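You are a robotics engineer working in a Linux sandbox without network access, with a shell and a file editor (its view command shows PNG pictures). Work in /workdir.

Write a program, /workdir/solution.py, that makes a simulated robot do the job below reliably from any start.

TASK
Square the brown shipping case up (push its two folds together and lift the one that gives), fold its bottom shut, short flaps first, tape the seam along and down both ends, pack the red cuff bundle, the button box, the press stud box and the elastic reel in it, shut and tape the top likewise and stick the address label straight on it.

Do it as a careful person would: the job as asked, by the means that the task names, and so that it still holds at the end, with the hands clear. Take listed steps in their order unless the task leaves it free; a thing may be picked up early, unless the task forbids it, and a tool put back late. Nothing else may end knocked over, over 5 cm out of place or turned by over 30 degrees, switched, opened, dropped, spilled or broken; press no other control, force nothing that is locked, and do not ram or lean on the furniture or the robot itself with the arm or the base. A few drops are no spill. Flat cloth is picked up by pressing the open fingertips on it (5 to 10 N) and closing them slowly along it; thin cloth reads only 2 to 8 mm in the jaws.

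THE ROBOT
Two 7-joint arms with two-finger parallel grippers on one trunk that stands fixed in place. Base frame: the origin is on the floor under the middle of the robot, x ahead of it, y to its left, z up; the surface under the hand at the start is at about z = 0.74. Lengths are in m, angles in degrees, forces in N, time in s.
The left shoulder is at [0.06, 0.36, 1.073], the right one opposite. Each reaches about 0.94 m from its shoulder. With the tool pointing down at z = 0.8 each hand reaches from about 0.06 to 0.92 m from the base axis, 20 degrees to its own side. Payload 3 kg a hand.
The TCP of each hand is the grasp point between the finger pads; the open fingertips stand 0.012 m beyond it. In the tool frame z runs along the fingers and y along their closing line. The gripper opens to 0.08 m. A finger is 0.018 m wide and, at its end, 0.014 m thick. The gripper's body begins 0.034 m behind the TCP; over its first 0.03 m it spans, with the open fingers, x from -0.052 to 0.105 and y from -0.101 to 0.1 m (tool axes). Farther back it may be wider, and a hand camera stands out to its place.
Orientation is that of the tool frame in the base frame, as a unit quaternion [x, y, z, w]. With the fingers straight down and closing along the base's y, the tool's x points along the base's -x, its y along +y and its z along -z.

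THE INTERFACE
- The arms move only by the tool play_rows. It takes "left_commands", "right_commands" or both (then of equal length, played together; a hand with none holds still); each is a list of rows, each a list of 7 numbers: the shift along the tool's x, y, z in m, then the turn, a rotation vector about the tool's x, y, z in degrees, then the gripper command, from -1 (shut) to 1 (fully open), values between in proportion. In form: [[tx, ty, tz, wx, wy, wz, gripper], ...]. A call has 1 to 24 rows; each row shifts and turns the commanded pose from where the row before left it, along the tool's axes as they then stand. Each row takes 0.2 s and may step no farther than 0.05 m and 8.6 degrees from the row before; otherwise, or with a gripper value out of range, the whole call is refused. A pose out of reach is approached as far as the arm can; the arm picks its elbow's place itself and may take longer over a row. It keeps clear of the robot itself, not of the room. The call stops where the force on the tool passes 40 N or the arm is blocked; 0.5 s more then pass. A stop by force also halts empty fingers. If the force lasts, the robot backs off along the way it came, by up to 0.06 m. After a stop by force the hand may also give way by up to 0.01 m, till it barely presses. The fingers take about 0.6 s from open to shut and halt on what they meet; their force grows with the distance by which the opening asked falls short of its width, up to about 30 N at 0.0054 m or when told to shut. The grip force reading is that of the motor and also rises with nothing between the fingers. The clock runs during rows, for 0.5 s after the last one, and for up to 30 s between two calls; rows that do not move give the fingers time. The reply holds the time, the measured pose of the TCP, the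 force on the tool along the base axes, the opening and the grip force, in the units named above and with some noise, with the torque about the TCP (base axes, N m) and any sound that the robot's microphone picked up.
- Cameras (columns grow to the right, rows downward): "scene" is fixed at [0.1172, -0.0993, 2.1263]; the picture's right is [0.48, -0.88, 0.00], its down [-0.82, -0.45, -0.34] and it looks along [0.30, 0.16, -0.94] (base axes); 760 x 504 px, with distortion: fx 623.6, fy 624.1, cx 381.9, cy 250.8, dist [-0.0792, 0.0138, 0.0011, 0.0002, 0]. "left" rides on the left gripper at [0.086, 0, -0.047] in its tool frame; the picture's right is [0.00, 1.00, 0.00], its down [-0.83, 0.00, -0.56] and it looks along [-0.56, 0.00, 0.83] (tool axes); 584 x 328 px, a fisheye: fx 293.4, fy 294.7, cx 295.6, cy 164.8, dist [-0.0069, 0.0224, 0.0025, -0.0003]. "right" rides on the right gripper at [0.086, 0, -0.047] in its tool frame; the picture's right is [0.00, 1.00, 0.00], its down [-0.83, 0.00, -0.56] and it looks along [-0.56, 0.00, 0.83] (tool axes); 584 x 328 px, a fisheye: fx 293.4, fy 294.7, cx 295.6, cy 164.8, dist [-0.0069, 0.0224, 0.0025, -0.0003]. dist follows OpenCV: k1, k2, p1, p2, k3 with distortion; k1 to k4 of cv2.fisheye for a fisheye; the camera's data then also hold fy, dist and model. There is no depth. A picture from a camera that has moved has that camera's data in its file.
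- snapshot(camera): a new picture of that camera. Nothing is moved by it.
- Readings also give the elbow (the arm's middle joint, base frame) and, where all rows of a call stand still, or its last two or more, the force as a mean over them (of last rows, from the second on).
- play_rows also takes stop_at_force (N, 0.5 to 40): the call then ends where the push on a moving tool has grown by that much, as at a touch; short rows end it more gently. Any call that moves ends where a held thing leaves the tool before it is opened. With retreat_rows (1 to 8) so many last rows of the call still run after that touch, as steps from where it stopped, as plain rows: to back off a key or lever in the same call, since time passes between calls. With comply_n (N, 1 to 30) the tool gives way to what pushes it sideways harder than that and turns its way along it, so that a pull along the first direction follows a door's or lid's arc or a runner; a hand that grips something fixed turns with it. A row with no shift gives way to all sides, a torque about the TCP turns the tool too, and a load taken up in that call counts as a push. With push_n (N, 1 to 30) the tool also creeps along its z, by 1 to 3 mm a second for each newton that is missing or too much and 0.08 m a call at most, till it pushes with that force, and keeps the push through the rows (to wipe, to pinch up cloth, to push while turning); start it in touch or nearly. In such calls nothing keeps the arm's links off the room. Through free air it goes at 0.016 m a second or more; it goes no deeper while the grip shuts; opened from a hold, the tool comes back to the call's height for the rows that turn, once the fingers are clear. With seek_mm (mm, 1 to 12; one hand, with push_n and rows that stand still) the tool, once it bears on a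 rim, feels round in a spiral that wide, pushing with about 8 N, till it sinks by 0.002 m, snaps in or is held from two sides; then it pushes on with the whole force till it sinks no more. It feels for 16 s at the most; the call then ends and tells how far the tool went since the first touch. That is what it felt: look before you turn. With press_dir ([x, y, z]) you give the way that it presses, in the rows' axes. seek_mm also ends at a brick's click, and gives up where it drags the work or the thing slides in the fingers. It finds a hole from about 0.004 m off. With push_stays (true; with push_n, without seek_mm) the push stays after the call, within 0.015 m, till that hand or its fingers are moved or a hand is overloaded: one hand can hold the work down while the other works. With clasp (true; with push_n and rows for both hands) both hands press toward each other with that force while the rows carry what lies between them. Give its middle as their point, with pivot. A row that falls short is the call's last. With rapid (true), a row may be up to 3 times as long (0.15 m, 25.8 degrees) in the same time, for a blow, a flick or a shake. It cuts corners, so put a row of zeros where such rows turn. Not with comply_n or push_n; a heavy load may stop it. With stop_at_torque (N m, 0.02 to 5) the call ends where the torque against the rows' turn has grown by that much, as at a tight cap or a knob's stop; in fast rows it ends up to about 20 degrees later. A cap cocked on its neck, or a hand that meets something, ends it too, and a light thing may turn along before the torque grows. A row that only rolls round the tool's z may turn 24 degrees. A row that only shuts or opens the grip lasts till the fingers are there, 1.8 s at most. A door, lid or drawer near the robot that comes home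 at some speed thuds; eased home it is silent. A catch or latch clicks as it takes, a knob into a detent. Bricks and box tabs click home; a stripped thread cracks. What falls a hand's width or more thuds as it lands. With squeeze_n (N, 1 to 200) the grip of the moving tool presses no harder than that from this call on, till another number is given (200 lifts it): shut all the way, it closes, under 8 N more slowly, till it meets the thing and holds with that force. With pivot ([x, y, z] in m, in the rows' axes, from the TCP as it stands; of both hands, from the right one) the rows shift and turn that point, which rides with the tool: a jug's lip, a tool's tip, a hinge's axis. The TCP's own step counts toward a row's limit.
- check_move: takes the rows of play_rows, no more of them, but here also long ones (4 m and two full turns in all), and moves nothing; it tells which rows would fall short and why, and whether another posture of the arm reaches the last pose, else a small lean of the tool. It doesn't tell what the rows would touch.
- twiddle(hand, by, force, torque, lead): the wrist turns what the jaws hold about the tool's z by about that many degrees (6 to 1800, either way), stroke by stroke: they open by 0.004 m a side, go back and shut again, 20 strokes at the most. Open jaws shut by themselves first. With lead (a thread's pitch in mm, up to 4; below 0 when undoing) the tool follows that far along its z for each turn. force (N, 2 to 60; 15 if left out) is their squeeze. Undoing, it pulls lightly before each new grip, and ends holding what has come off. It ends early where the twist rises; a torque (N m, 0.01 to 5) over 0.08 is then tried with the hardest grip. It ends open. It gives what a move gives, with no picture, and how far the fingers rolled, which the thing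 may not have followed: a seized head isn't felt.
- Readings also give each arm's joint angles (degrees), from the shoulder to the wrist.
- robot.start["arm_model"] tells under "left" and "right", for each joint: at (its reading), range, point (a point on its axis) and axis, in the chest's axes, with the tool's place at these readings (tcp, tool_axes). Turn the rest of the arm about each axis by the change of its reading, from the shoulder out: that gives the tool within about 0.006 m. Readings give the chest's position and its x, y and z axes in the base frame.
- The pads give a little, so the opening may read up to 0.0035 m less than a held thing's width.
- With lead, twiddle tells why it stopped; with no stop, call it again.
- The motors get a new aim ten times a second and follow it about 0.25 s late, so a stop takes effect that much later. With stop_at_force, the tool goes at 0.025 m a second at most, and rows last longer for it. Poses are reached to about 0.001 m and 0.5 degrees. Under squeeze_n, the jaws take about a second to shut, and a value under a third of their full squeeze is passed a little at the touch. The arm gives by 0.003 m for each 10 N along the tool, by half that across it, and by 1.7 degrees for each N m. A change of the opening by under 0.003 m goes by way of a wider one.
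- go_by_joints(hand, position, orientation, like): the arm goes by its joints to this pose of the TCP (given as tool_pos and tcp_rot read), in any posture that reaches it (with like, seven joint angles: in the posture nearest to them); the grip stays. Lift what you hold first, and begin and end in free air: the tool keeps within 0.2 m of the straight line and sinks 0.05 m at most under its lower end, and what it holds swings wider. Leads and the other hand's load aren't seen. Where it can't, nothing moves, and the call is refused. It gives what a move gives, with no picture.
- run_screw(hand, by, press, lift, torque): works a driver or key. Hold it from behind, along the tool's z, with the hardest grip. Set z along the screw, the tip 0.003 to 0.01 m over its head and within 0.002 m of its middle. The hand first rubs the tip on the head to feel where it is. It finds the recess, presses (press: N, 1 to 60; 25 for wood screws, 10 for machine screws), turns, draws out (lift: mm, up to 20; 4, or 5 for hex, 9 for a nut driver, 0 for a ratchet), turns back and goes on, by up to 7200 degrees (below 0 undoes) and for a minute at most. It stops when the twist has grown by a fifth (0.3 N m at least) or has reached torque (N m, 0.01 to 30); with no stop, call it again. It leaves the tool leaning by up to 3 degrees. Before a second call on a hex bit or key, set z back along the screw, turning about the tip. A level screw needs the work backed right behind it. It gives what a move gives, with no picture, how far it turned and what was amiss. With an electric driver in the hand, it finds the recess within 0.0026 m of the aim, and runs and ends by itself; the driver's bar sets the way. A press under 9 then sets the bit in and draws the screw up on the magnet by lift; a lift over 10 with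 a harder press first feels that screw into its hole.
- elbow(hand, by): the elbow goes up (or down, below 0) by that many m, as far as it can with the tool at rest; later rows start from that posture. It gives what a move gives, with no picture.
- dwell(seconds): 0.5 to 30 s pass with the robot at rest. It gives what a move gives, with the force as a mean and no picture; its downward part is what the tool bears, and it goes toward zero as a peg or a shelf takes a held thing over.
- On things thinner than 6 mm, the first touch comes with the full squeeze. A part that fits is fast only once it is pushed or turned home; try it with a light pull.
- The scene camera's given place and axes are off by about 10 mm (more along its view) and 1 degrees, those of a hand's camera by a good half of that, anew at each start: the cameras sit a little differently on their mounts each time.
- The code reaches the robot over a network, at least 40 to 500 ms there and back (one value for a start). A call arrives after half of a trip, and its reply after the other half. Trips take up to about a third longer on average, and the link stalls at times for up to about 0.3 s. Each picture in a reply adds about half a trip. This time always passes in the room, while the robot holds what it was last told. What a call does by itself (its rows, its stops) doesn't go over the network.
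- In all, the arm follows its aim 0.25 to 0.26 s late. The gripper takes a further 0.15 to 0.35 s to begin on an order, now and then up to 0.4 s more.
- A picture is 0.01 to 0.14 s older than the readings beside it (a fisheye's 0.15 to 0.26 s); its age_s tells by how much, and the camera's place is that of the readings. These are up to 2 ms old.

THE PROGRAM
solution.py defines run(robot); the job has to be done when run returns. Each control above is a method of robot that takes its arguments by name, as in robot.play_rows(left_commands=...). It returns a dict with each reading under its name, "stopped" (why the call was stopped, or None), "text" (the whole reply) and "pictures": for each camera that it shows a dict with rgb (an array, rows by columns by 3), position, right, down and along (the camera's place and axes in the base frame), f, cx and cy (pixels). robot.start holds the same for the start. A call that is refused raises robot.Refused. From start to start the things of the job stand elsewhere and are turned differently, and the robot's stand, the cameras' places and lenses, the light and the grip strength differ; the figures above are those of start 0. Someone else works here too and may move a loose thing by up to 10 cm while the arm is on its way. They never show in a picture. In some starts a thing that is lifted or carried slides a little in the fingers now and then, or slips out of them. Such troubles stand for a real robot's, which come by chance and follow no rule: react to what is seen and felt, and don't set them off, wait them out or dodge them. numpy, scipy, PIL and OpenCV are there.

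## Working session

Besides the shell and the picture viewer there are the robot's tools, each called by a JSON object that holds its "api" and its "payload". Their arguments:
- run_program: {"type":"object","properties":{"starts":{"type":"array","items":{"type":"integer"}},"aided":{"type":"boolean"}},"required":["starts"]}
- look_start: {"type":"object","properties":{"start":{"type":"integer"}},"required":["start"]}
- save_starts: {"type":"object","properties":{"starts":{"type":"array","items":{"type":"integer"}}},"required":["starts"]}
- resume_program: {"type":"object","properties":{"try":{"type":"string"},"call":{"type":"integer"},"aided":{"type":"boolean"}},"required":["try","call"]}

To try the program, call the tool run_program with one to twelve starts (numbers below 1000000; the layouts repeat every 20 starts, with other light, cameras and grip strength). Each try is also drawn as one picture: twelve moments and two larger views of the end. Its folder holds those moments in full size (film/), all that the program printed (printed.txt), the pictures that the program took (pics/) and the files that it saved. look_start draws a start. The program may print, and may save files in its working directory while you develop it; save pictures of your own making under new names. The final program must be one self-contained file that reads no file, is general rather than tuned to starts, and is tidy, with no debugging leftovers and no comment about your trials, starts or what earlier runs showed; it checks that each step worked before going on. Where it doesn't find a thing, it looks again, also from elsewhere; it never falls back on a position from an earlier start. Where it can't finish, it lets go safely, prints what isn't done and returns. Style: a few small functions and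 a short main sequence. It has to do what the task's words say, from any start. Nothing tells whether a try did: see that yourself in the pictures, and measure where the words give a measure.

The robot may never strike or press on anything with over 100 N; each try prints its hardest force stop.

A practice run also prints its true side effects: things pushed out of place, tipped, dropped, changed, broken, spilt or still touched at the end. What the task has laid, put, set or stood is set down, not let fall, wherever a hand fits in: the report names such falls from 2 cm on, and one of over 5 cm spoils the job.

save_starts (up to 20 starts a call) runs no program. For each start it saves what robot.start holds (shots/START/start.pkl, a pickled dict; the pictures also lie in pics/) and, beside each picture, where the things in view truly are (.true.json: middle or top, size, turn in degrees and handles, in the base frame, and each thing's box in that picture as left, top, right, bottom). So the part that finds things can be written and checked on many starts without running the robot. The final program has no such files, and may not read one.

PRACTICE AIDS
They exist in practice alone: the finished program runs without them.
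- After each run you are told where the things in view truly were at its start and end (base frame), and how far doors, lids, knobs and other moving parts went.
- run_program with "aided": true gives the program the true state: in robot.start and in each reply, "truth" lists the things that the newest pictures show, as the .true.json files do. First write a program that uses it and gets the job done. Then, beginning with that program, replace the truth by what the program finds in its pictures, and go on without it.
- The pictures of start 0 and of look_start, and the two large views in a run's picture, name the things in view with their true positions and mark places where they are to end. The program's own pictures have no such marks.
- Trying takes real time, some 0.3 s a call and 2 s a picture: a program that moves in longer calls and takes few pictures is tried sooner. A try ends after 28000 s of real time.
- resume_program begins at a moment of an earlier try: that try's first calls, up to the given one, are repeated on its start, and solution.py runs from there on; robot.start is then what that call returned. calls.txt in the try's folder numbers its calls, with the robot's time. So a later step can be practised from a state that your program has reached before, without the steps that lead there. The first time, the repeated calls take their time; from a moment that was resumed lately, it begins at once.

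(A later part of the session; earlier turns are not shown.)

```bash
cd /workdir && wc -l src/*.py && ls
```

```text
   93 src/a_geo.py
  278 src/b_see.py
  201 src/c_arms.py
  227 src/d_ways.py
   84 src/e_plan.py
  193 src/f_bench.py
  557 src/g_job.py
  123 src/z_dev.py
 1756 total
aik.py
an.py
dev
ed.py
jo
k1.py
k2.py
k3.py
k4.py
k5.py
k6.py
lay.py
layouts.pkl
lg
mk
mock
mock_a.txt
mock_b.txt
mont.py
pic.py
pics
runs
shots
show
solution.py
src
src_048
src_050
src_053
start0
t_c2.py
t_c3.py
t_c73.py
t_cal.py
t_case.py
t_col.py
t_e2.py
t_edge.py
t_ends.py
t_gun.py
t_l1.py
t_l2.py
t_lay.py
t_meet.py
t_mock.py
t_p2.py
t_p3.py
t_plan.py
t_reach.py
t_rolls.py
t_see.py
t_tail.py
tr.py
v
```

```bash
cd /workdir && cat src/a_geo.py src/c_arms.py
```

```text
"""Squares up, tapes, packs and labels the shipping case with two arms."""
import contextlib
import itertools

import cv2
import numpy as np
from scipy.optimize import least_squares
from scipy.spatial import ConvexHull
from scipy.spatial.transform import Rotation

HANDS = ('left', 'right')
X, Y, UP = np.eye(3)
TABLE = .74


class Trouble(Exception):
    """A step did not work."""


class OutOfReach(Trouble):
    """A hand could not get to its pose."""


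def check(good, what):
    if not good:
        raise Trouble(what)


# ---------------------------------------------------------------- geometry (a pose is a 4 x 4 matrix)

def vec(*v):
    return np.array(v, float)


def sind(a):
    return np.sin(np.radians(a))


def cosd(a):
    return np.cos(np.radians(a))


def shift(*v):
    T = np.eye(4)
    T[:3, 3] = np.ravel(v)
    return T


def turn(axis, degrees):
    T = np.eye(4)
    T[:3, :3] = Rotation.from_rotvec(axis * np.radians(degrees)).as_matrix()
    return T


def spot(x, y, yaw):
    """The frame of a thing that stands on the table."""
    return shift(x, y, TABLE) @ turn(UP, yaw)


def yaw_of(T):
    return np.degrees(np.arctan2(T[1, 0], T[0, 0]))


def planar(T):
    return vec(T[0, 3], T[1, 3], yaw_of(T))


def put(T, points):
    return np.asarray(points) @ T[:3, :3].T + T[:3, 3]


def inv(T):
    return np.linalg.inv(T)


def apart(a, b):
    """Distance and angle between two poses."""
    return np.linalg.norm(a[:3, 3] - b[:3, 3]), np.degrees(Rotation.from_matrix(a[:3, :3].T @ b[:3, :3]).magnitude())


def blend(a, b, n):
    """n even steps from pose a to pose b."""
    axis = Rotation.from_matrix(a[:3, :3].T @ b[:3, :3]).as_rotvec(degrees=True)
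    return [shift((b[:3, 3] - a[:3, 3]) * k / n) @ a @ turn(axis, k / n) for k in range(1, n + 1)]


def count(a, b, step, swivel):
    distance, angle = apart(a, b)
    return max(1, int(np.ceil(max(distance / step, angle / swivel) - 1e-6)))


def lifted(T, height):
    return shift(0, 0, height) @ T


# ---------------------------------------------------------------- the arms

SHOULDER = {'left': vec(.06, .36, 1.073), 'right': vec(.06, -.36, 1.073)}
LIMITS = np.radians([[-164, 164], [-99, 99], [-164, 164], [38, 174], [-164, 164], [-33, 179], [-209, 119]])
UPPER, FORE = vec(.0825, 0, .316), vec(-.0825, 0, .384)
HIGH = TABLE + .37


def leaning(lean):
    """Fingers down and closing along y, the camera toward +x, the wrist leaning that way."""
    return turn(Y, lean) @ turn(X, 180)


def postures(hand, T):
    """All joint postures that give a pose, sampled over the last joint."""
    def about(axis, q):
        return Rotation.from_euler(axis, q[:, None])
    sign, q7 = (1 if hand == 'right' else -1), np.linspace(*LIMITS[6], 90)
    link = Rotation.from_matrix(T[:3, :3]) * about('z', -sign * q7)
    wrist = T[:3, 3] + link.apply(vec(.088, 0, -.207)) - SHOULDER[hand]
    bend = ((wrist ** 2).sum(1) - UPPER @ UPPER - FORE @ FORE) / (2 * np.linalg.norm(UPPER) * np.linalg.norm(FORE))
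    q4 = np.arccos(np.clip(bend, -1, 1)) + np.arctan2(.0825, .316) + np.arctan2(.0825, .384)
    m, k = -about('y', -q4).apply(UPPER) - FORE, link.inv().apply(-wrist)
    side, found = m[:, 0] ** 2 - k[:, 1] ** 2, []
    for x in (np.sqrt(abs(side)), -np.sqrt(abs(side))):
        q6 = (np.arctan2(x, m[:, 2]) - np.arctan2(k[:, 0], k[:, 2]) + 1.8) % (2 * np.pi) - 1.8
        q5 = (np.arctan2(m[:, 1], m[:, 0]) - np.arctan2(k[:, 1], x) + np.pi) % (2 * np.pi) - np.pi
        M = (link * (about('y', q4) * about('z', q5) * about('y', q6)).inv()).as_matrix()
        f = np.where(M[:, 0, 2] < 0, -1, 1)
        q1, q3 = np.arctan2(f * M[:, 1, 2], f * M[:, 0, 2]), np.arctan2(f * M[:, 2, 1], -f * M[:, 2, 0])
        q2 = f * np.arccos(np.clip(M[:, 2, 2], -1, 1))
        found.append(np.c_[sign * q1, q2, sign * q3, q4, sign * q5, q6, q7][(side > 0) & (abs(bend) < 1)])
    return np.vstack(found)


def ease(hand, way):
    """How far (degrees) the arm can stay from its joint limits along a way, and the posture to begin it in."""
    way = way[:1] + [T for a, b in zip(way, way[1:]) for T in blend(a, b, count(a, b, .06, 15))]
    value, later, reached = None, None, True
    for T in way[::-1]:
        Q = postures(hand, T)
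        if not len(Q):
            reached = False
            continue
        awkward = 7 * abs(np.sin(Q[:, 1]) * np.sin(Q[:, 2])) + abs(Q[:, 2]) + .5 * abs(Q[:, 0])
        worth = np.minimum(np.degrees(np.minimum(Q - LIMITS[:, 0], LIMITS[:, 1] - Q).min(1)), 30) - awkward
        if later is not None:
            jump = abs(Q[:, None] - later[None])[..., [1, 3, 4, 5, 6]].max(2)
            worth = np.minimum(worth, np.where(jump < .6, value - .2 * jump, -99).max(1)) - .01 * awkward
        value, later = worth, Q
    if later is None:
        return -99, None
    return value.max() if reached else -99, np.degrees(later[value.argmax()])


class Arms:
    """Moves the hands through poses in the base frame, and keeps what they feel and hear."""

    def __init__(self, robot):
        self.robot, self.now, self.heard = robot, robot.start, []
        self.aim = {hand: self.pose(hand) for hand in HANDS}
        self.grip = {hand: 1. for hand in HANDS}
        self.mounts = self.tables = None

    def pose(self, hand):
        T = shift(self.now[hand + '_tool_pos'])
        T[:3, :3] = Rotation.from_quat(self.now[hand + '_tcp_rot']).as_matrix()
        return T

    def force(self, hand):
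        return np.array(self.now[hand + '_force'])

    def gap(self, hand):
        return self.now[hand + '_finger_gap']

    def note(self, reply):
        self.now = reply
        self.heard += [word for line in reply['text'].split('\n') if line.startswith('heard:') for word in line[7:].split(', ')]
        return reply['stopped']

    def trust(self, *hands):
        """Counts further moves from where the hands truly are."""
        for hand in hands:
            self.aim[hand] = shift(self.pose(hand)[:3, 3] - self.aim[hand][:3, 3]) @ self.aim[hand]

    def move(self, ways, step=.045, swivel=8, still=0, **options):
        """Plays one list of poses for each hand; true if it ended early at the touch asked for."""
        rows = {hand: [] for hand in ways}
        for poses in zip(*ways.values()):
            n = max(count(self.aim[hand], T, step, swivel) for hand, T in zip(ways, poses))
            for hand, T in zip(ways, poses):
                for after in blend(self.aim[hand], T, n):
                    change = inv(self.aim[hand]) @ after
                    twist = Rotation.from_matrix(change[:3, :3]).as_rotvec(degrees=True)
                    rows[hand].append([*change[:3, 3].tolist(), *twist.tolist(), self.grip[hand]])
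                    self.aim[hand] = after
        rows = {hand + '_commands': r + [[0.] * 6 + [self.grip[hand]]] * still for hand, r in rows.items()}
        for first in range(0, max(map(len, rows.values())), 24):
            stopped = self.note(self.robot.play_rows(**{key: r[first:first + 24] for key, r in rows.items()}, **options))
            if stopped and 'stop_at_force' in options and 'now the measured' not in stopped:
                self.trust(*ways)
                return True
            if stopped or 'reach' in self.now['text']:
                self.aim = {hand: self.pose(hand) for hand in HANDS}
                raise Trouble(stopped) if stopped else OutOfReach('a pose was out of reach')
        return False

    def go(self, hand, *poses, **options):
        return self.move({hand: poses}, **options)

    def open(self, hand, width):
        self.grip[hand] = float(np.clip(width / .04 - 1, -1, 1))

    def jaws(self, hand, width, **options):
        self.open(hand, width)
        self.go(hand, self.aim[hand], still=6, **options)
        return self.gap(hand)

    def wait(self, seconds):
        self.note(self.robot.dwell(seconds=seconds))

    def by(self, hand, change, **options):
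        return self.go(hand, shift(change) @ self.aim[hand], **options)

    def press(self, hand, pose, direction, force, most):
        """Goes from free air to the pose and feels its way on till it presses with the force, or till what it holds
        pries the jaws apart; gives how far and how hard."""
        self.wait(.6)
        free, gap, went = self.force(hand), self.gap(hand), 0
        self.go(hand, pose, step=.006, still=3)
        while True:
            felt = (free - self.force(hand)) @ direction
            if felt > .85 * force or went >= most or self.grip[hand] == -1 and self.gap(hand) > gap + .00035:
                return went, felt
            step = np.clip((force - felt) * .0004, .001, .003)
            self.by(hand, direction * step, still=3)
            went += step

    def rise(self, *hands):
        """Lifts the hands high over the table; where an arm falls short, it is drawn toward its shoulder."""
        for pull in (0, .04, .08):
            low = [hand for hand in hands if self.aim[hand][2, 3] < HIGH - .01]
            if low:
                with contextlib.suppress(OutOfReach):
                    self.move({hand: [raised(hand, self.aim[hand], pull)] for hand in low})

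    def by_joints(self, hand, way):
        """Goes to the start of a way in the posture that suits all of it; false if the robot finds no path."""
        like = ease(hand, way)[1]
        check(like is not None, 'a pose is out of reach')
        try:
            stopped = self.note(self.robot.go_by_joints(
                hand=hand, position=way[0][:3, 3].tolist(), like=like.tolist(),
                orientation=Rotation.from_matrix(way[0][:3, :3]).as_quat().tolist()))
        except self.robot.Refused:
            return False
        self.aim[hand] = self.pose(hand) if stopped else way[0]
        check(not stopped, stopped)
        return True

    def swing(self, ways):
        """Brings each hand high over the start of its way, in the posture that suits the whole way."""
        self.rise(*ways)
        ways = {hand: [raised(hand, way[0]), *way] for hand, way in ways.items()}
        order = sorted(ways, key=lambda hand: -elbow_room({h: [ways[h][0] if h == hand else self.aim[h]] for h in HANDS}))
        stuck = [hand for hand in order if not self.by_joints(hand, ways[hand])]
        stuck = [hand for hand in stuck if len(stuck) == len(ways) or not self.by_joints(hand, ways[hand])]
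        for hand in stuck:
            self.by_joints(hand, [parked(hand)])
        for hand in stuck:
            if not self.by_joints(hand, ways[hand]):
                self.go(hand, ways[hand][0])

    def park(self, *hands):
        self.swing({hand: [parked(hand)] for hand in hands})

    def look(self, *hands):
        self.move({hand: [self.aim[hand]] for hand in hands}, still=1)
        views = [View(self.robot.snapshot(camera=hand)['pictures'][hand], hand, self.gap(hand)) for hand in hands]
        return [v.correct(self.mounts[v.hand], self.tables[v.hand]) for v in views] if self.mounts else views


def raised(hand, T, pull=0):
    """A pose high over T, drawn toward the shoulder where the arm would be too short."""
    T = lifted(T, max(0, HIGH - T[2, 3]))
    arm = (put(T, (0, 0, -.207)) - SHOULDER[hand]) * (1, 1, 0)
    return shift(arm / np.linalg.norm(arm) * (min(0, .68 - np.linalg.norm(arm)) - pull)) @ T


def overview(hand, number):
    """One of six poses from which the hand's camera sees much of the table."""
    x, y, azimuth, tilt = ((.38, .22, 180, 20), (.55, .4, 90, 25), (.74, .22, 10, 15),
                           (.62, .3, 45, 5), (.48, .5, 120, 10), (.46, .2, 165, 30))[number]
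    side = 1 if hand == 'left' else -1
    return spot(x, y * side, azimuth * side) @ shift(0, 0, .52) @ leaning(tilt - 34) @ shift(-.086, 0, .047)


def parked(hand):
    return spot(.5, .42 if hand == 'left' else -.42, 180) @ shift(0, 0, .4) @ leaning(0)
```

```bash
cd /workdir && cat src/d_ways.py src/e_plan.py
```

```text
# ---------------------------------------------------------------- the case, and the hands' ways round it
# The case's frame lies on the table under its middle, with x along the seam. A side's frame is turned so
# that x points out of that wall. A flap's angle is 0 when it stands up and 90 when it is shut.

SHORT, LONG = 0, 90
HALF = {SHORT: .1135, LONG: .0785}
FLAP, SKIN = .0755, .00175
INVERTED, UPRIGHT = .1783, .1046
OVERBENT = 136


def flap(top, pair, angle):
    return shift(HALF[pair] - SKIN, 0, top - SKIN * (1 if pair == LONG else 3)) @ turn(Y, -angle)


def case_solids(frame, top, skew, short, long):
    """The walls and the four upper flaps; a pair of flaps has one angle or two."""
    slanted = frame @ vec([1, cosd(skew), 0, 0], [0, sind(skew), 0, 0], [0, 0, 1, 0], [0, 0, 0, 1])
    walls = brick((-HALF[SHORT], HALF[SHORT]), (-HALF[LONG], HALF[LONG]), (0, top - .003))
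    flaps = [put(turn(UP, pair + side) @ flap(top, pair, angle), brick((-SKIN, SKIN), (-width, width), (0, FLAP)))
             for pair, angles, width in ((SHORT, short, .072), (LONG, long, .109))
             for side, angle in zip((0, 180), np.broadcast_to(angles, 2))]
    return [put(slanted, solid) for solid in [walls, *flaps]]


def sides(frame, pair):
    """The two opposite sides, by the hand that takes each."""
    one, other = frame @ turn(UP, pair), frame @ turn(UP, pair + 180)
    return dict(zip(HANDS, (one, other) if one[:3, 0] @ vec(-.13, 1, 0) > 0 else (other, one)))


def paired(frame, pair, poses):
    return {hand: [side @ T for T in poses] for hand, side in sides(frame, pair).items()}


def touching(face, lean):
    """The hand whose fingertips rest on the origin of a face with the normal x."""
    T, normal = leaning(lean), face[:3, 0]
    return shift(face[:3, 3] - .012 * T[:3, 2] + .009 * abs(normal @ T[:3, 0]) * normal) @ T


def on_top(x, height, lean):
    return touching(shift(x, 0, height) @ turn(Y, -90), lean)


def spreading(top, pair, angle, off=0):
    face = flap(top, pair, angle) @ shift(-SKIN - off, 0, .058) @ turn(UP, 180)
    return touching(face, np.interp(angle, [-140, -90], [25, 18]))


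def folding(top, pair, angle):
    """Upright fingers bring a flap up by its edge, then lean and press it down nearer to its crease."""
    if angle <= 0:
        edge = put(flap(top, pair, angle), (SKIN, 0, FLAP))
        return shift(edge) @ leaning(np.interp(angle, [-80, -45], [22, 8])) @ shift(.009, 0, np.interp(angle, [-80, 0], [0, .004]))
    last, radius, lean = (140, .032, 25) if pair == SHORT else (90, .043, 33)
    face = flap(top, pair, angle) @ shift(SKIN, 0, np.interp(angle, [0, last], [.0595, radius]))
    return touching(face, np.interp(angle, [0, 60], [8, lean]))


def viewing(frame, pair, top):
    over = shift(.135, 0, top + .215) @ leaning(10)
    return {hand: [raised(hand, side @ over)] for hand, side in sides(frame, pair).items()}


def spread_way(top, pair, first, last):
    """One hand's way in four parts: in behind the flap, down onto it, bending it out, and back."""
    inside = spreading(top, pair, first, .016)
    return ([lifted(inside, .045)], [inside], [spreading(top, pair, a) for a in np.linspace(first, last, 9)],
            [*[spreading(top, pair, a) for a in np.linspace(last, -42, 4)], lifted(spreading(top, pair, -42), .04)])


def fold_way(top, pair, first, last, rest):
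    """One hand's way in five parts: down outside the flap, bringing it up, tipping it in, folding it, and back."""
    outside = shift(.012, 0, 0) @ folding(top, pair, first)
    return ([lifted(outside, .06), outside], [folding(top, pair, a) for a in [*np.linspace(first, 0, 6), 8, 16]],
            [folding(top, pair, a) for a in (26, 37)], [folding(top, pair, a) for a in np.linspace(46, last, 7)],
            [*[folding(top, pair, a) for a in np.linspace(last, rest - 15, 5)], shift(.02, 0, .05) @ folding(top, pair, rest - 15)])


def sparse(parts):
    return [part[k] for part in parts for k in sorted({0, len(part) - 1})]


def at_folds(flat, angle, squeeze, up=0, slack=0):
    """The hands at the two folds of the flat case, the right one raised so that the walls open by the angle."""
    right = shift(.1215 + .15 * cosd(angle) - squeeze + slack, 0, .0118 + .15 * sind(angle) + up)
    left = shift(squeeze - .1215, 0, .0145 + .002 * sind(angle) + up) @ turn(UP, 180)
    return {'left': [flat @ left @ leaning(0)], 'right': [flat @ right @ leaning(0)]}


def lying(flat, skew):
    """The frame of the partly opened case while it lies on its wall."""
    return flat @ shift(.075 * cosd(skew), .126, .0035 + .075 * sind(skew)) @ turn(X, 90)


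def pinching(top, skew, along, bend=0):
    """The hand that holds the standing long flap on the case's +y side."""
    crease = shift(.075 * cosd(skew) + along, .075 * sind(skew) + SKIN, top - SKIN)
    return crease @ turn(X, -bend) @ shift(0, 0, .055) @ leaning(0)


def entering(flat, skew):
    """The right hand's way in to the upper bottom flap of the lying case; its lower finger goes under the edge."""
    case = lying(flat, skew)
    grip = case @ pinching(INVERTED, skew, -.04, 45)
    edge = put(case, (.075 * cosd(skew) - .04, .075 * sind(skew) + SKIN, INVERTED - SKIN + FLAP))
    entry = shift(edge - grip[:3, 3]) @ grip @ shift(0, -.02, .012)
    return [lifted(entry @ shift(0, 0, -.05), .08), entry @ shift(0, 0, -.05), entry, grip]


def rolling(flat, skew, goal):
    """The pinching hand's way while the lying case is stood on end, bottom up, at the goal."""
    start, way = lying(flat, skew), []
    for share, frame in zip(np.linspace(0, 1, 10), [start, *blend(start, goal, 9)]):
        lowest = np.vstack(case_solids(frame, INVERTED, skew, 0, 0))[:, 2].min()
        way.append(lifted(frame, (share > 0) * (TABLE + .016 - lowest)) @ pinching(INVERTED, skew, -.04, 45 - 45 * share))
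    return way


def sheared(square, skew):
    """The case's frame while it is being squared: its back wall slides along so that the whole stays centred."""
    return square @ shift(0, .075 - .075 * sind(skew), 0)


def squaring(square, skew, off=0):
    """The left fingertip on the end wall."""
    corner = square @ shift(.075 * cosd(skew) - .11, .075, .16)
    tip = put(corner @ turn(UP, skew), (-np.interp(skew, [20, 60], [.137, .125]), .0215 + off, 0))
    return shift(tip - square[:3, 3]) @ square @ turn(UP, 185 + .8 * max(0, skew - 90)) @ leaning(60)


def squaring_way(square, skew):
    """The left hand comes down beside the case's fold, goes in behind the end wall and swings it round."""
    start = squaring(square, skew, .02)
    outside = shift(-.055 * square[:3, 0]) @ start
    return [lifted(outside, .12), outside, start, *[squaring(square, a) for a in np.linspace(skew, OVERBENT, 14)]]


def clasping(height, off, lean=20):
    return touching(shift(HALF[LONG] + off, 0, height), lean)


def flipping(frame, angles, height, off):
    """Both hands on the long walls while the case rolls end over end between them."""
    return {hand: [side @ shift(0, 0, height) @ turn(X, angle * sign) @ clasping(0, off, 60 + 55 * angle / 180) for angle in angles]
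            for (hand, side), sign in zip(sides(frame, LONG).items(), (1, -1))}


def joined(*ways):
    return {hand: [T for part in ways for T in part[hand]] for hand in ways[0]}


# Each item's width and height, and its place in the case along and across the seam.
ITEMS = {CUFFS: (.05, .036, .062, .012), BUTTONS: (.048, .036, -.062, .018), STUDS: (.044, .04, 0, .036), REEL: (.053, .044, 0, -.036)}


def picking(item):
    return shift(0, 0, ITEMS[item][1] + .001) @ leaning(-25)


def stowing(item):
    """The hand's body fits into the case only in its middle, so it leans to reach the ends."""
    width, height, along, across = ITEMS[item]
    roll = 25 * np.sign(along)
    z = .0073 + (height - .003) * cosd(roll) + width / 2 * abs(sind(roll))
    return shift(along, across, z) @ turn(Y, -roll) @ turn(UP, 90 * np.sign(across)) @ leaning(-25)


# The gun's frame lies in its roller; the tape runs along the case's +x.
ROLLER, TAIL = .012, .05
GUN_ROLLER = shift(.1445, -.0505, .029)
FIRST_LEAN, TOP_LEAN, LAST_LEAN, CUT_LEAN = 6, 7, 82, 42


def gun_grip(twist=0):
    return shift(-.193, .0327, -.0137) @ turn(UP, 180 - twist) @ leaning(7)


def gun_on(top, slope, lean, along=0, off=0):
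    """The roller on the case's face of that slope (0: first end, 90: top, 180: last end), or round an edge."""
    edge = shift(HALF[SHORT] * np.sign(slope - 90), 0, top) @ turn(Y, slope)
    return shift(put(edge, (-ROLLER - off, 0, along))) @ turn(Y, lean + 90) @ turn(X, -90)


def taping(top):
    """The outline of the gun's way: in from above, up one end, along the seam, down the other end and out."""
    return [gun_on(top, 0, FIRST_LEAN, .1, .03), gun_on(top, 0, FIRST_LEAN, -TAIL, .02), gun_on(top, 90, TOP_LEAN, -.11),
            gun_on(top, 90, TOP_LEAN, .11), gun_on(top, 180, LAST_LEAN), gun_on(top, 180, LAST_LEAN, TAIL),
            gun_on(top, 180, CUT_LEAN, TAIL, .02), gun_on(top, 180, 25, -.1, .02)]


def holding(top):
    """The left hand's two holds for taping: across the seam ahead of the gun, then on the rim beside it."""
    return on_top(.065, top, 20), turn(UP, -90) @ on_top(.064, top, 35)


# The label's frame has x along it, away from the end that is held. That third of it is bent up at CREASE.
CREASE, NIP, PITCH = -.019, .034, 55


def nipping(x, z, pitch):
    return shift(x, 0, z) @ turn(UP, 180) @ leaning(90 - pitch) @ turn(UP, -90)


def bending(pitch, height=0):
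    return nipping(CREASE - NIP * cosd(pitch), height + NIP * sind(pitch), pitch)


def peeling():
    """The lower finger goes in under the label's overhanging end and bends it up; then it is drawn off."""
    under = nipping(-.057 + .016 * sind(PITCH), LABEL.height + .016 * cosd(PITCH), PITCH) @ shift(0, 0, .004)
    bent = bending(PITCH, LABEL.height)
    return [lifted(under @ shift(0, 0, -.07), .05), under @ shift(0, 0, -.035), under, bent,
            bent @ shift(0, 0, -.035), lifted(bent @ shift(0, 0, -.035), .17)]


def laying():
    """The label's far end touches first; at last only the third of it that is held still slopes."""
    return [nipping(.057 - .11 * cosd(46), .11 * sind(46) + up, 35) for up in (.08, .004)] + [bending(50)]


def dabbing(up):
    """The left fingertips over each third of the label; over the first they lean away from the right hand."""
    return [on_top(x, up, lean) for x, lean in ((.04, 42), (.002, 15), (-.036, 15))]


# ---------------------------------------------------------------- choosing where to work

HAND_BALLS = vec([0, -.04, 0, .016], [0, .04, 0, .016], [-.035, 0, -.06, .024], [0, 0, -.13, .05], [0, 0, -.21, .075],
                 *[[0, y, -.062, .031] for y in (-.072, -.036, 0, .036, .072)],
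                 *[[*corner, .008] for corner in brick((.082, .105), (-.011, .011), (-.075, -.052))])
BULK = [(TRAY, brick((-.1, .1), (-.135, .135), (-.1, .018))),
        (LABEL, brick((-.057, .087), (-.06, .06), (-.1, .077))),
        (GUN, brick((-.153, 0), (-.03, -.005), (-.1, .047))),
        (GUN, np.vstack([drum(.036, .0095, .056, (-.1, .054)), drum(.1415, -.0505, .014, (-.1, .054))])),
        (LEAFLET, np.vstack([brick((0, .25), (-.21, .21), (0,)), brick((.15, .16), (-.21, .21), (.265,))])),
        (REEL, drum(0, 0, .0265, (0, .048))), *[(item, item.solids[0]) for item in (CUFFS, BUTTONS, STUDS)]]
BODY = [brick((-.2, .14), (-.3, .3), (0, 1.3)), *[brick((0, .23), (.25 * side, .47 * side), (.85, 1.25)) for side in (1, -1)]]
NOTHING = vec([0, 0, 9])


def balls(ways):
    poses = np.array([T for way in ways.values() for T in way])
    centres = np.einsum('nij,kj->nki', poses[:, :3, :3], HAND_BALLS[:, :3]) + poses[:, None, :3, 3]
    return centres.reshape(-1, 3), np.tile(HAND_BALLS[:, 3], len(poses))


def arm_line(hand, way):
    """Points along each pose's arm from the wrist back to the elbow, with the elbow up."""
    poses, shoulder = np.array(way), SHOULDER[hand]
    flange, top = (poses[:, :3, 3] - back * poses[:, :3, 2] for back in (.15, .22))
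    ahead = (top - shoulder) * (1, 1, 0)
    wrist = top - .088 * ahead / np.linalg.norm(ahead, axis=1)[:, None]
    reach = np.linalg.norm(wrist - shoulder, axis=1)[:, None]
    along = (reach ** 2 - .047) / (2 * reach)
    elbow = shoulder + (wrist - shoulder) * along / reach + UP * np.sqrt(np.maximum(.107 - along ** 2, 0))
    return np.stack([flange, top, *[wrist + share * (elbow - wrist) for share in (0, .15, .3, .45, .6, .8)]], 1)


def elbow_room(ways):
    if len(ways) < 2:
        return 1
    left, right = (arm_line(hand, ways[hand]) for hand in HANDS)
    radii = vec(.055, .08, .09, .095, .095, .095, .09, .08)
    return (np.linalg.norm(left[:, :, None] - right[:, None], axis=3) - radii - radii[:, None]).min()


def room(obstacles, centres, radii=0):
    return min((((centres @ planes[:, :3].T + planes[:, 3]).max(1) - radii).min() for planes in obstacles), default=1)


def skeleton(solids):
    """Points at the corners and along the edges of some bricks."""
    return np.vstack([*solids, edge_points(solids)[0][:, 3:-1:3].reshape(-1, 3)])


def merit(margin):
    """A margin (degrees, or 600 for each metre) is worth having up to a point, and a slim one counts heavily."""
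    return min(margin, 16) - 3 * max(0, 6 - margin)


def best(options, obstacles):
    """Of options (choice, cost, list of ways, points of the load), the one that leaves the arms most freedom."""
    bounds = []
    for _, cost, moves, load in options:
        free = min(room(obstacles, load), *[min(room(obstacles, *balls(ways)), elbow_room(ways)) for ways in moves])
        bounds.append(merit(600 * free) - cost)
    winner, score = None, -99
    for k in np.argsort(bounds)[::-1][:250]:
        choice, cost, moves, _ = options[k]
        worth = bounds[k]
        for hand, way in [pair for ways in moves for pair in ways.items()]:
            if worth > score:
                worth = min(worth, merit(ease(hand, [raised(hand, way[0]), *way])[0]) - cost)
        if worth > score:
            winner, score = choice, worth
    return winner, score


def best_spot(frames, option, steps, obstacles):
    """The frame with the best option(frame); where room is short, it is then sought by half and quarter steps."""
    frame, score = best([o for o in map(option, frames) if o], obstacles)
    for share in (.5, .25, .25):
        if frame is not None and score < 6:
            nudges = {tuple(share * np.multiply(steps, signs)) for signs in itertools.product((-1, 0, 1), repeat=3)}
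            frame, score = best([o for o in (option(spot(*planar(frame) + nudge)) for nudge in nudges) if o], obstacles)
    check(score > -40, 'there is no room for the case')
    return frame
```

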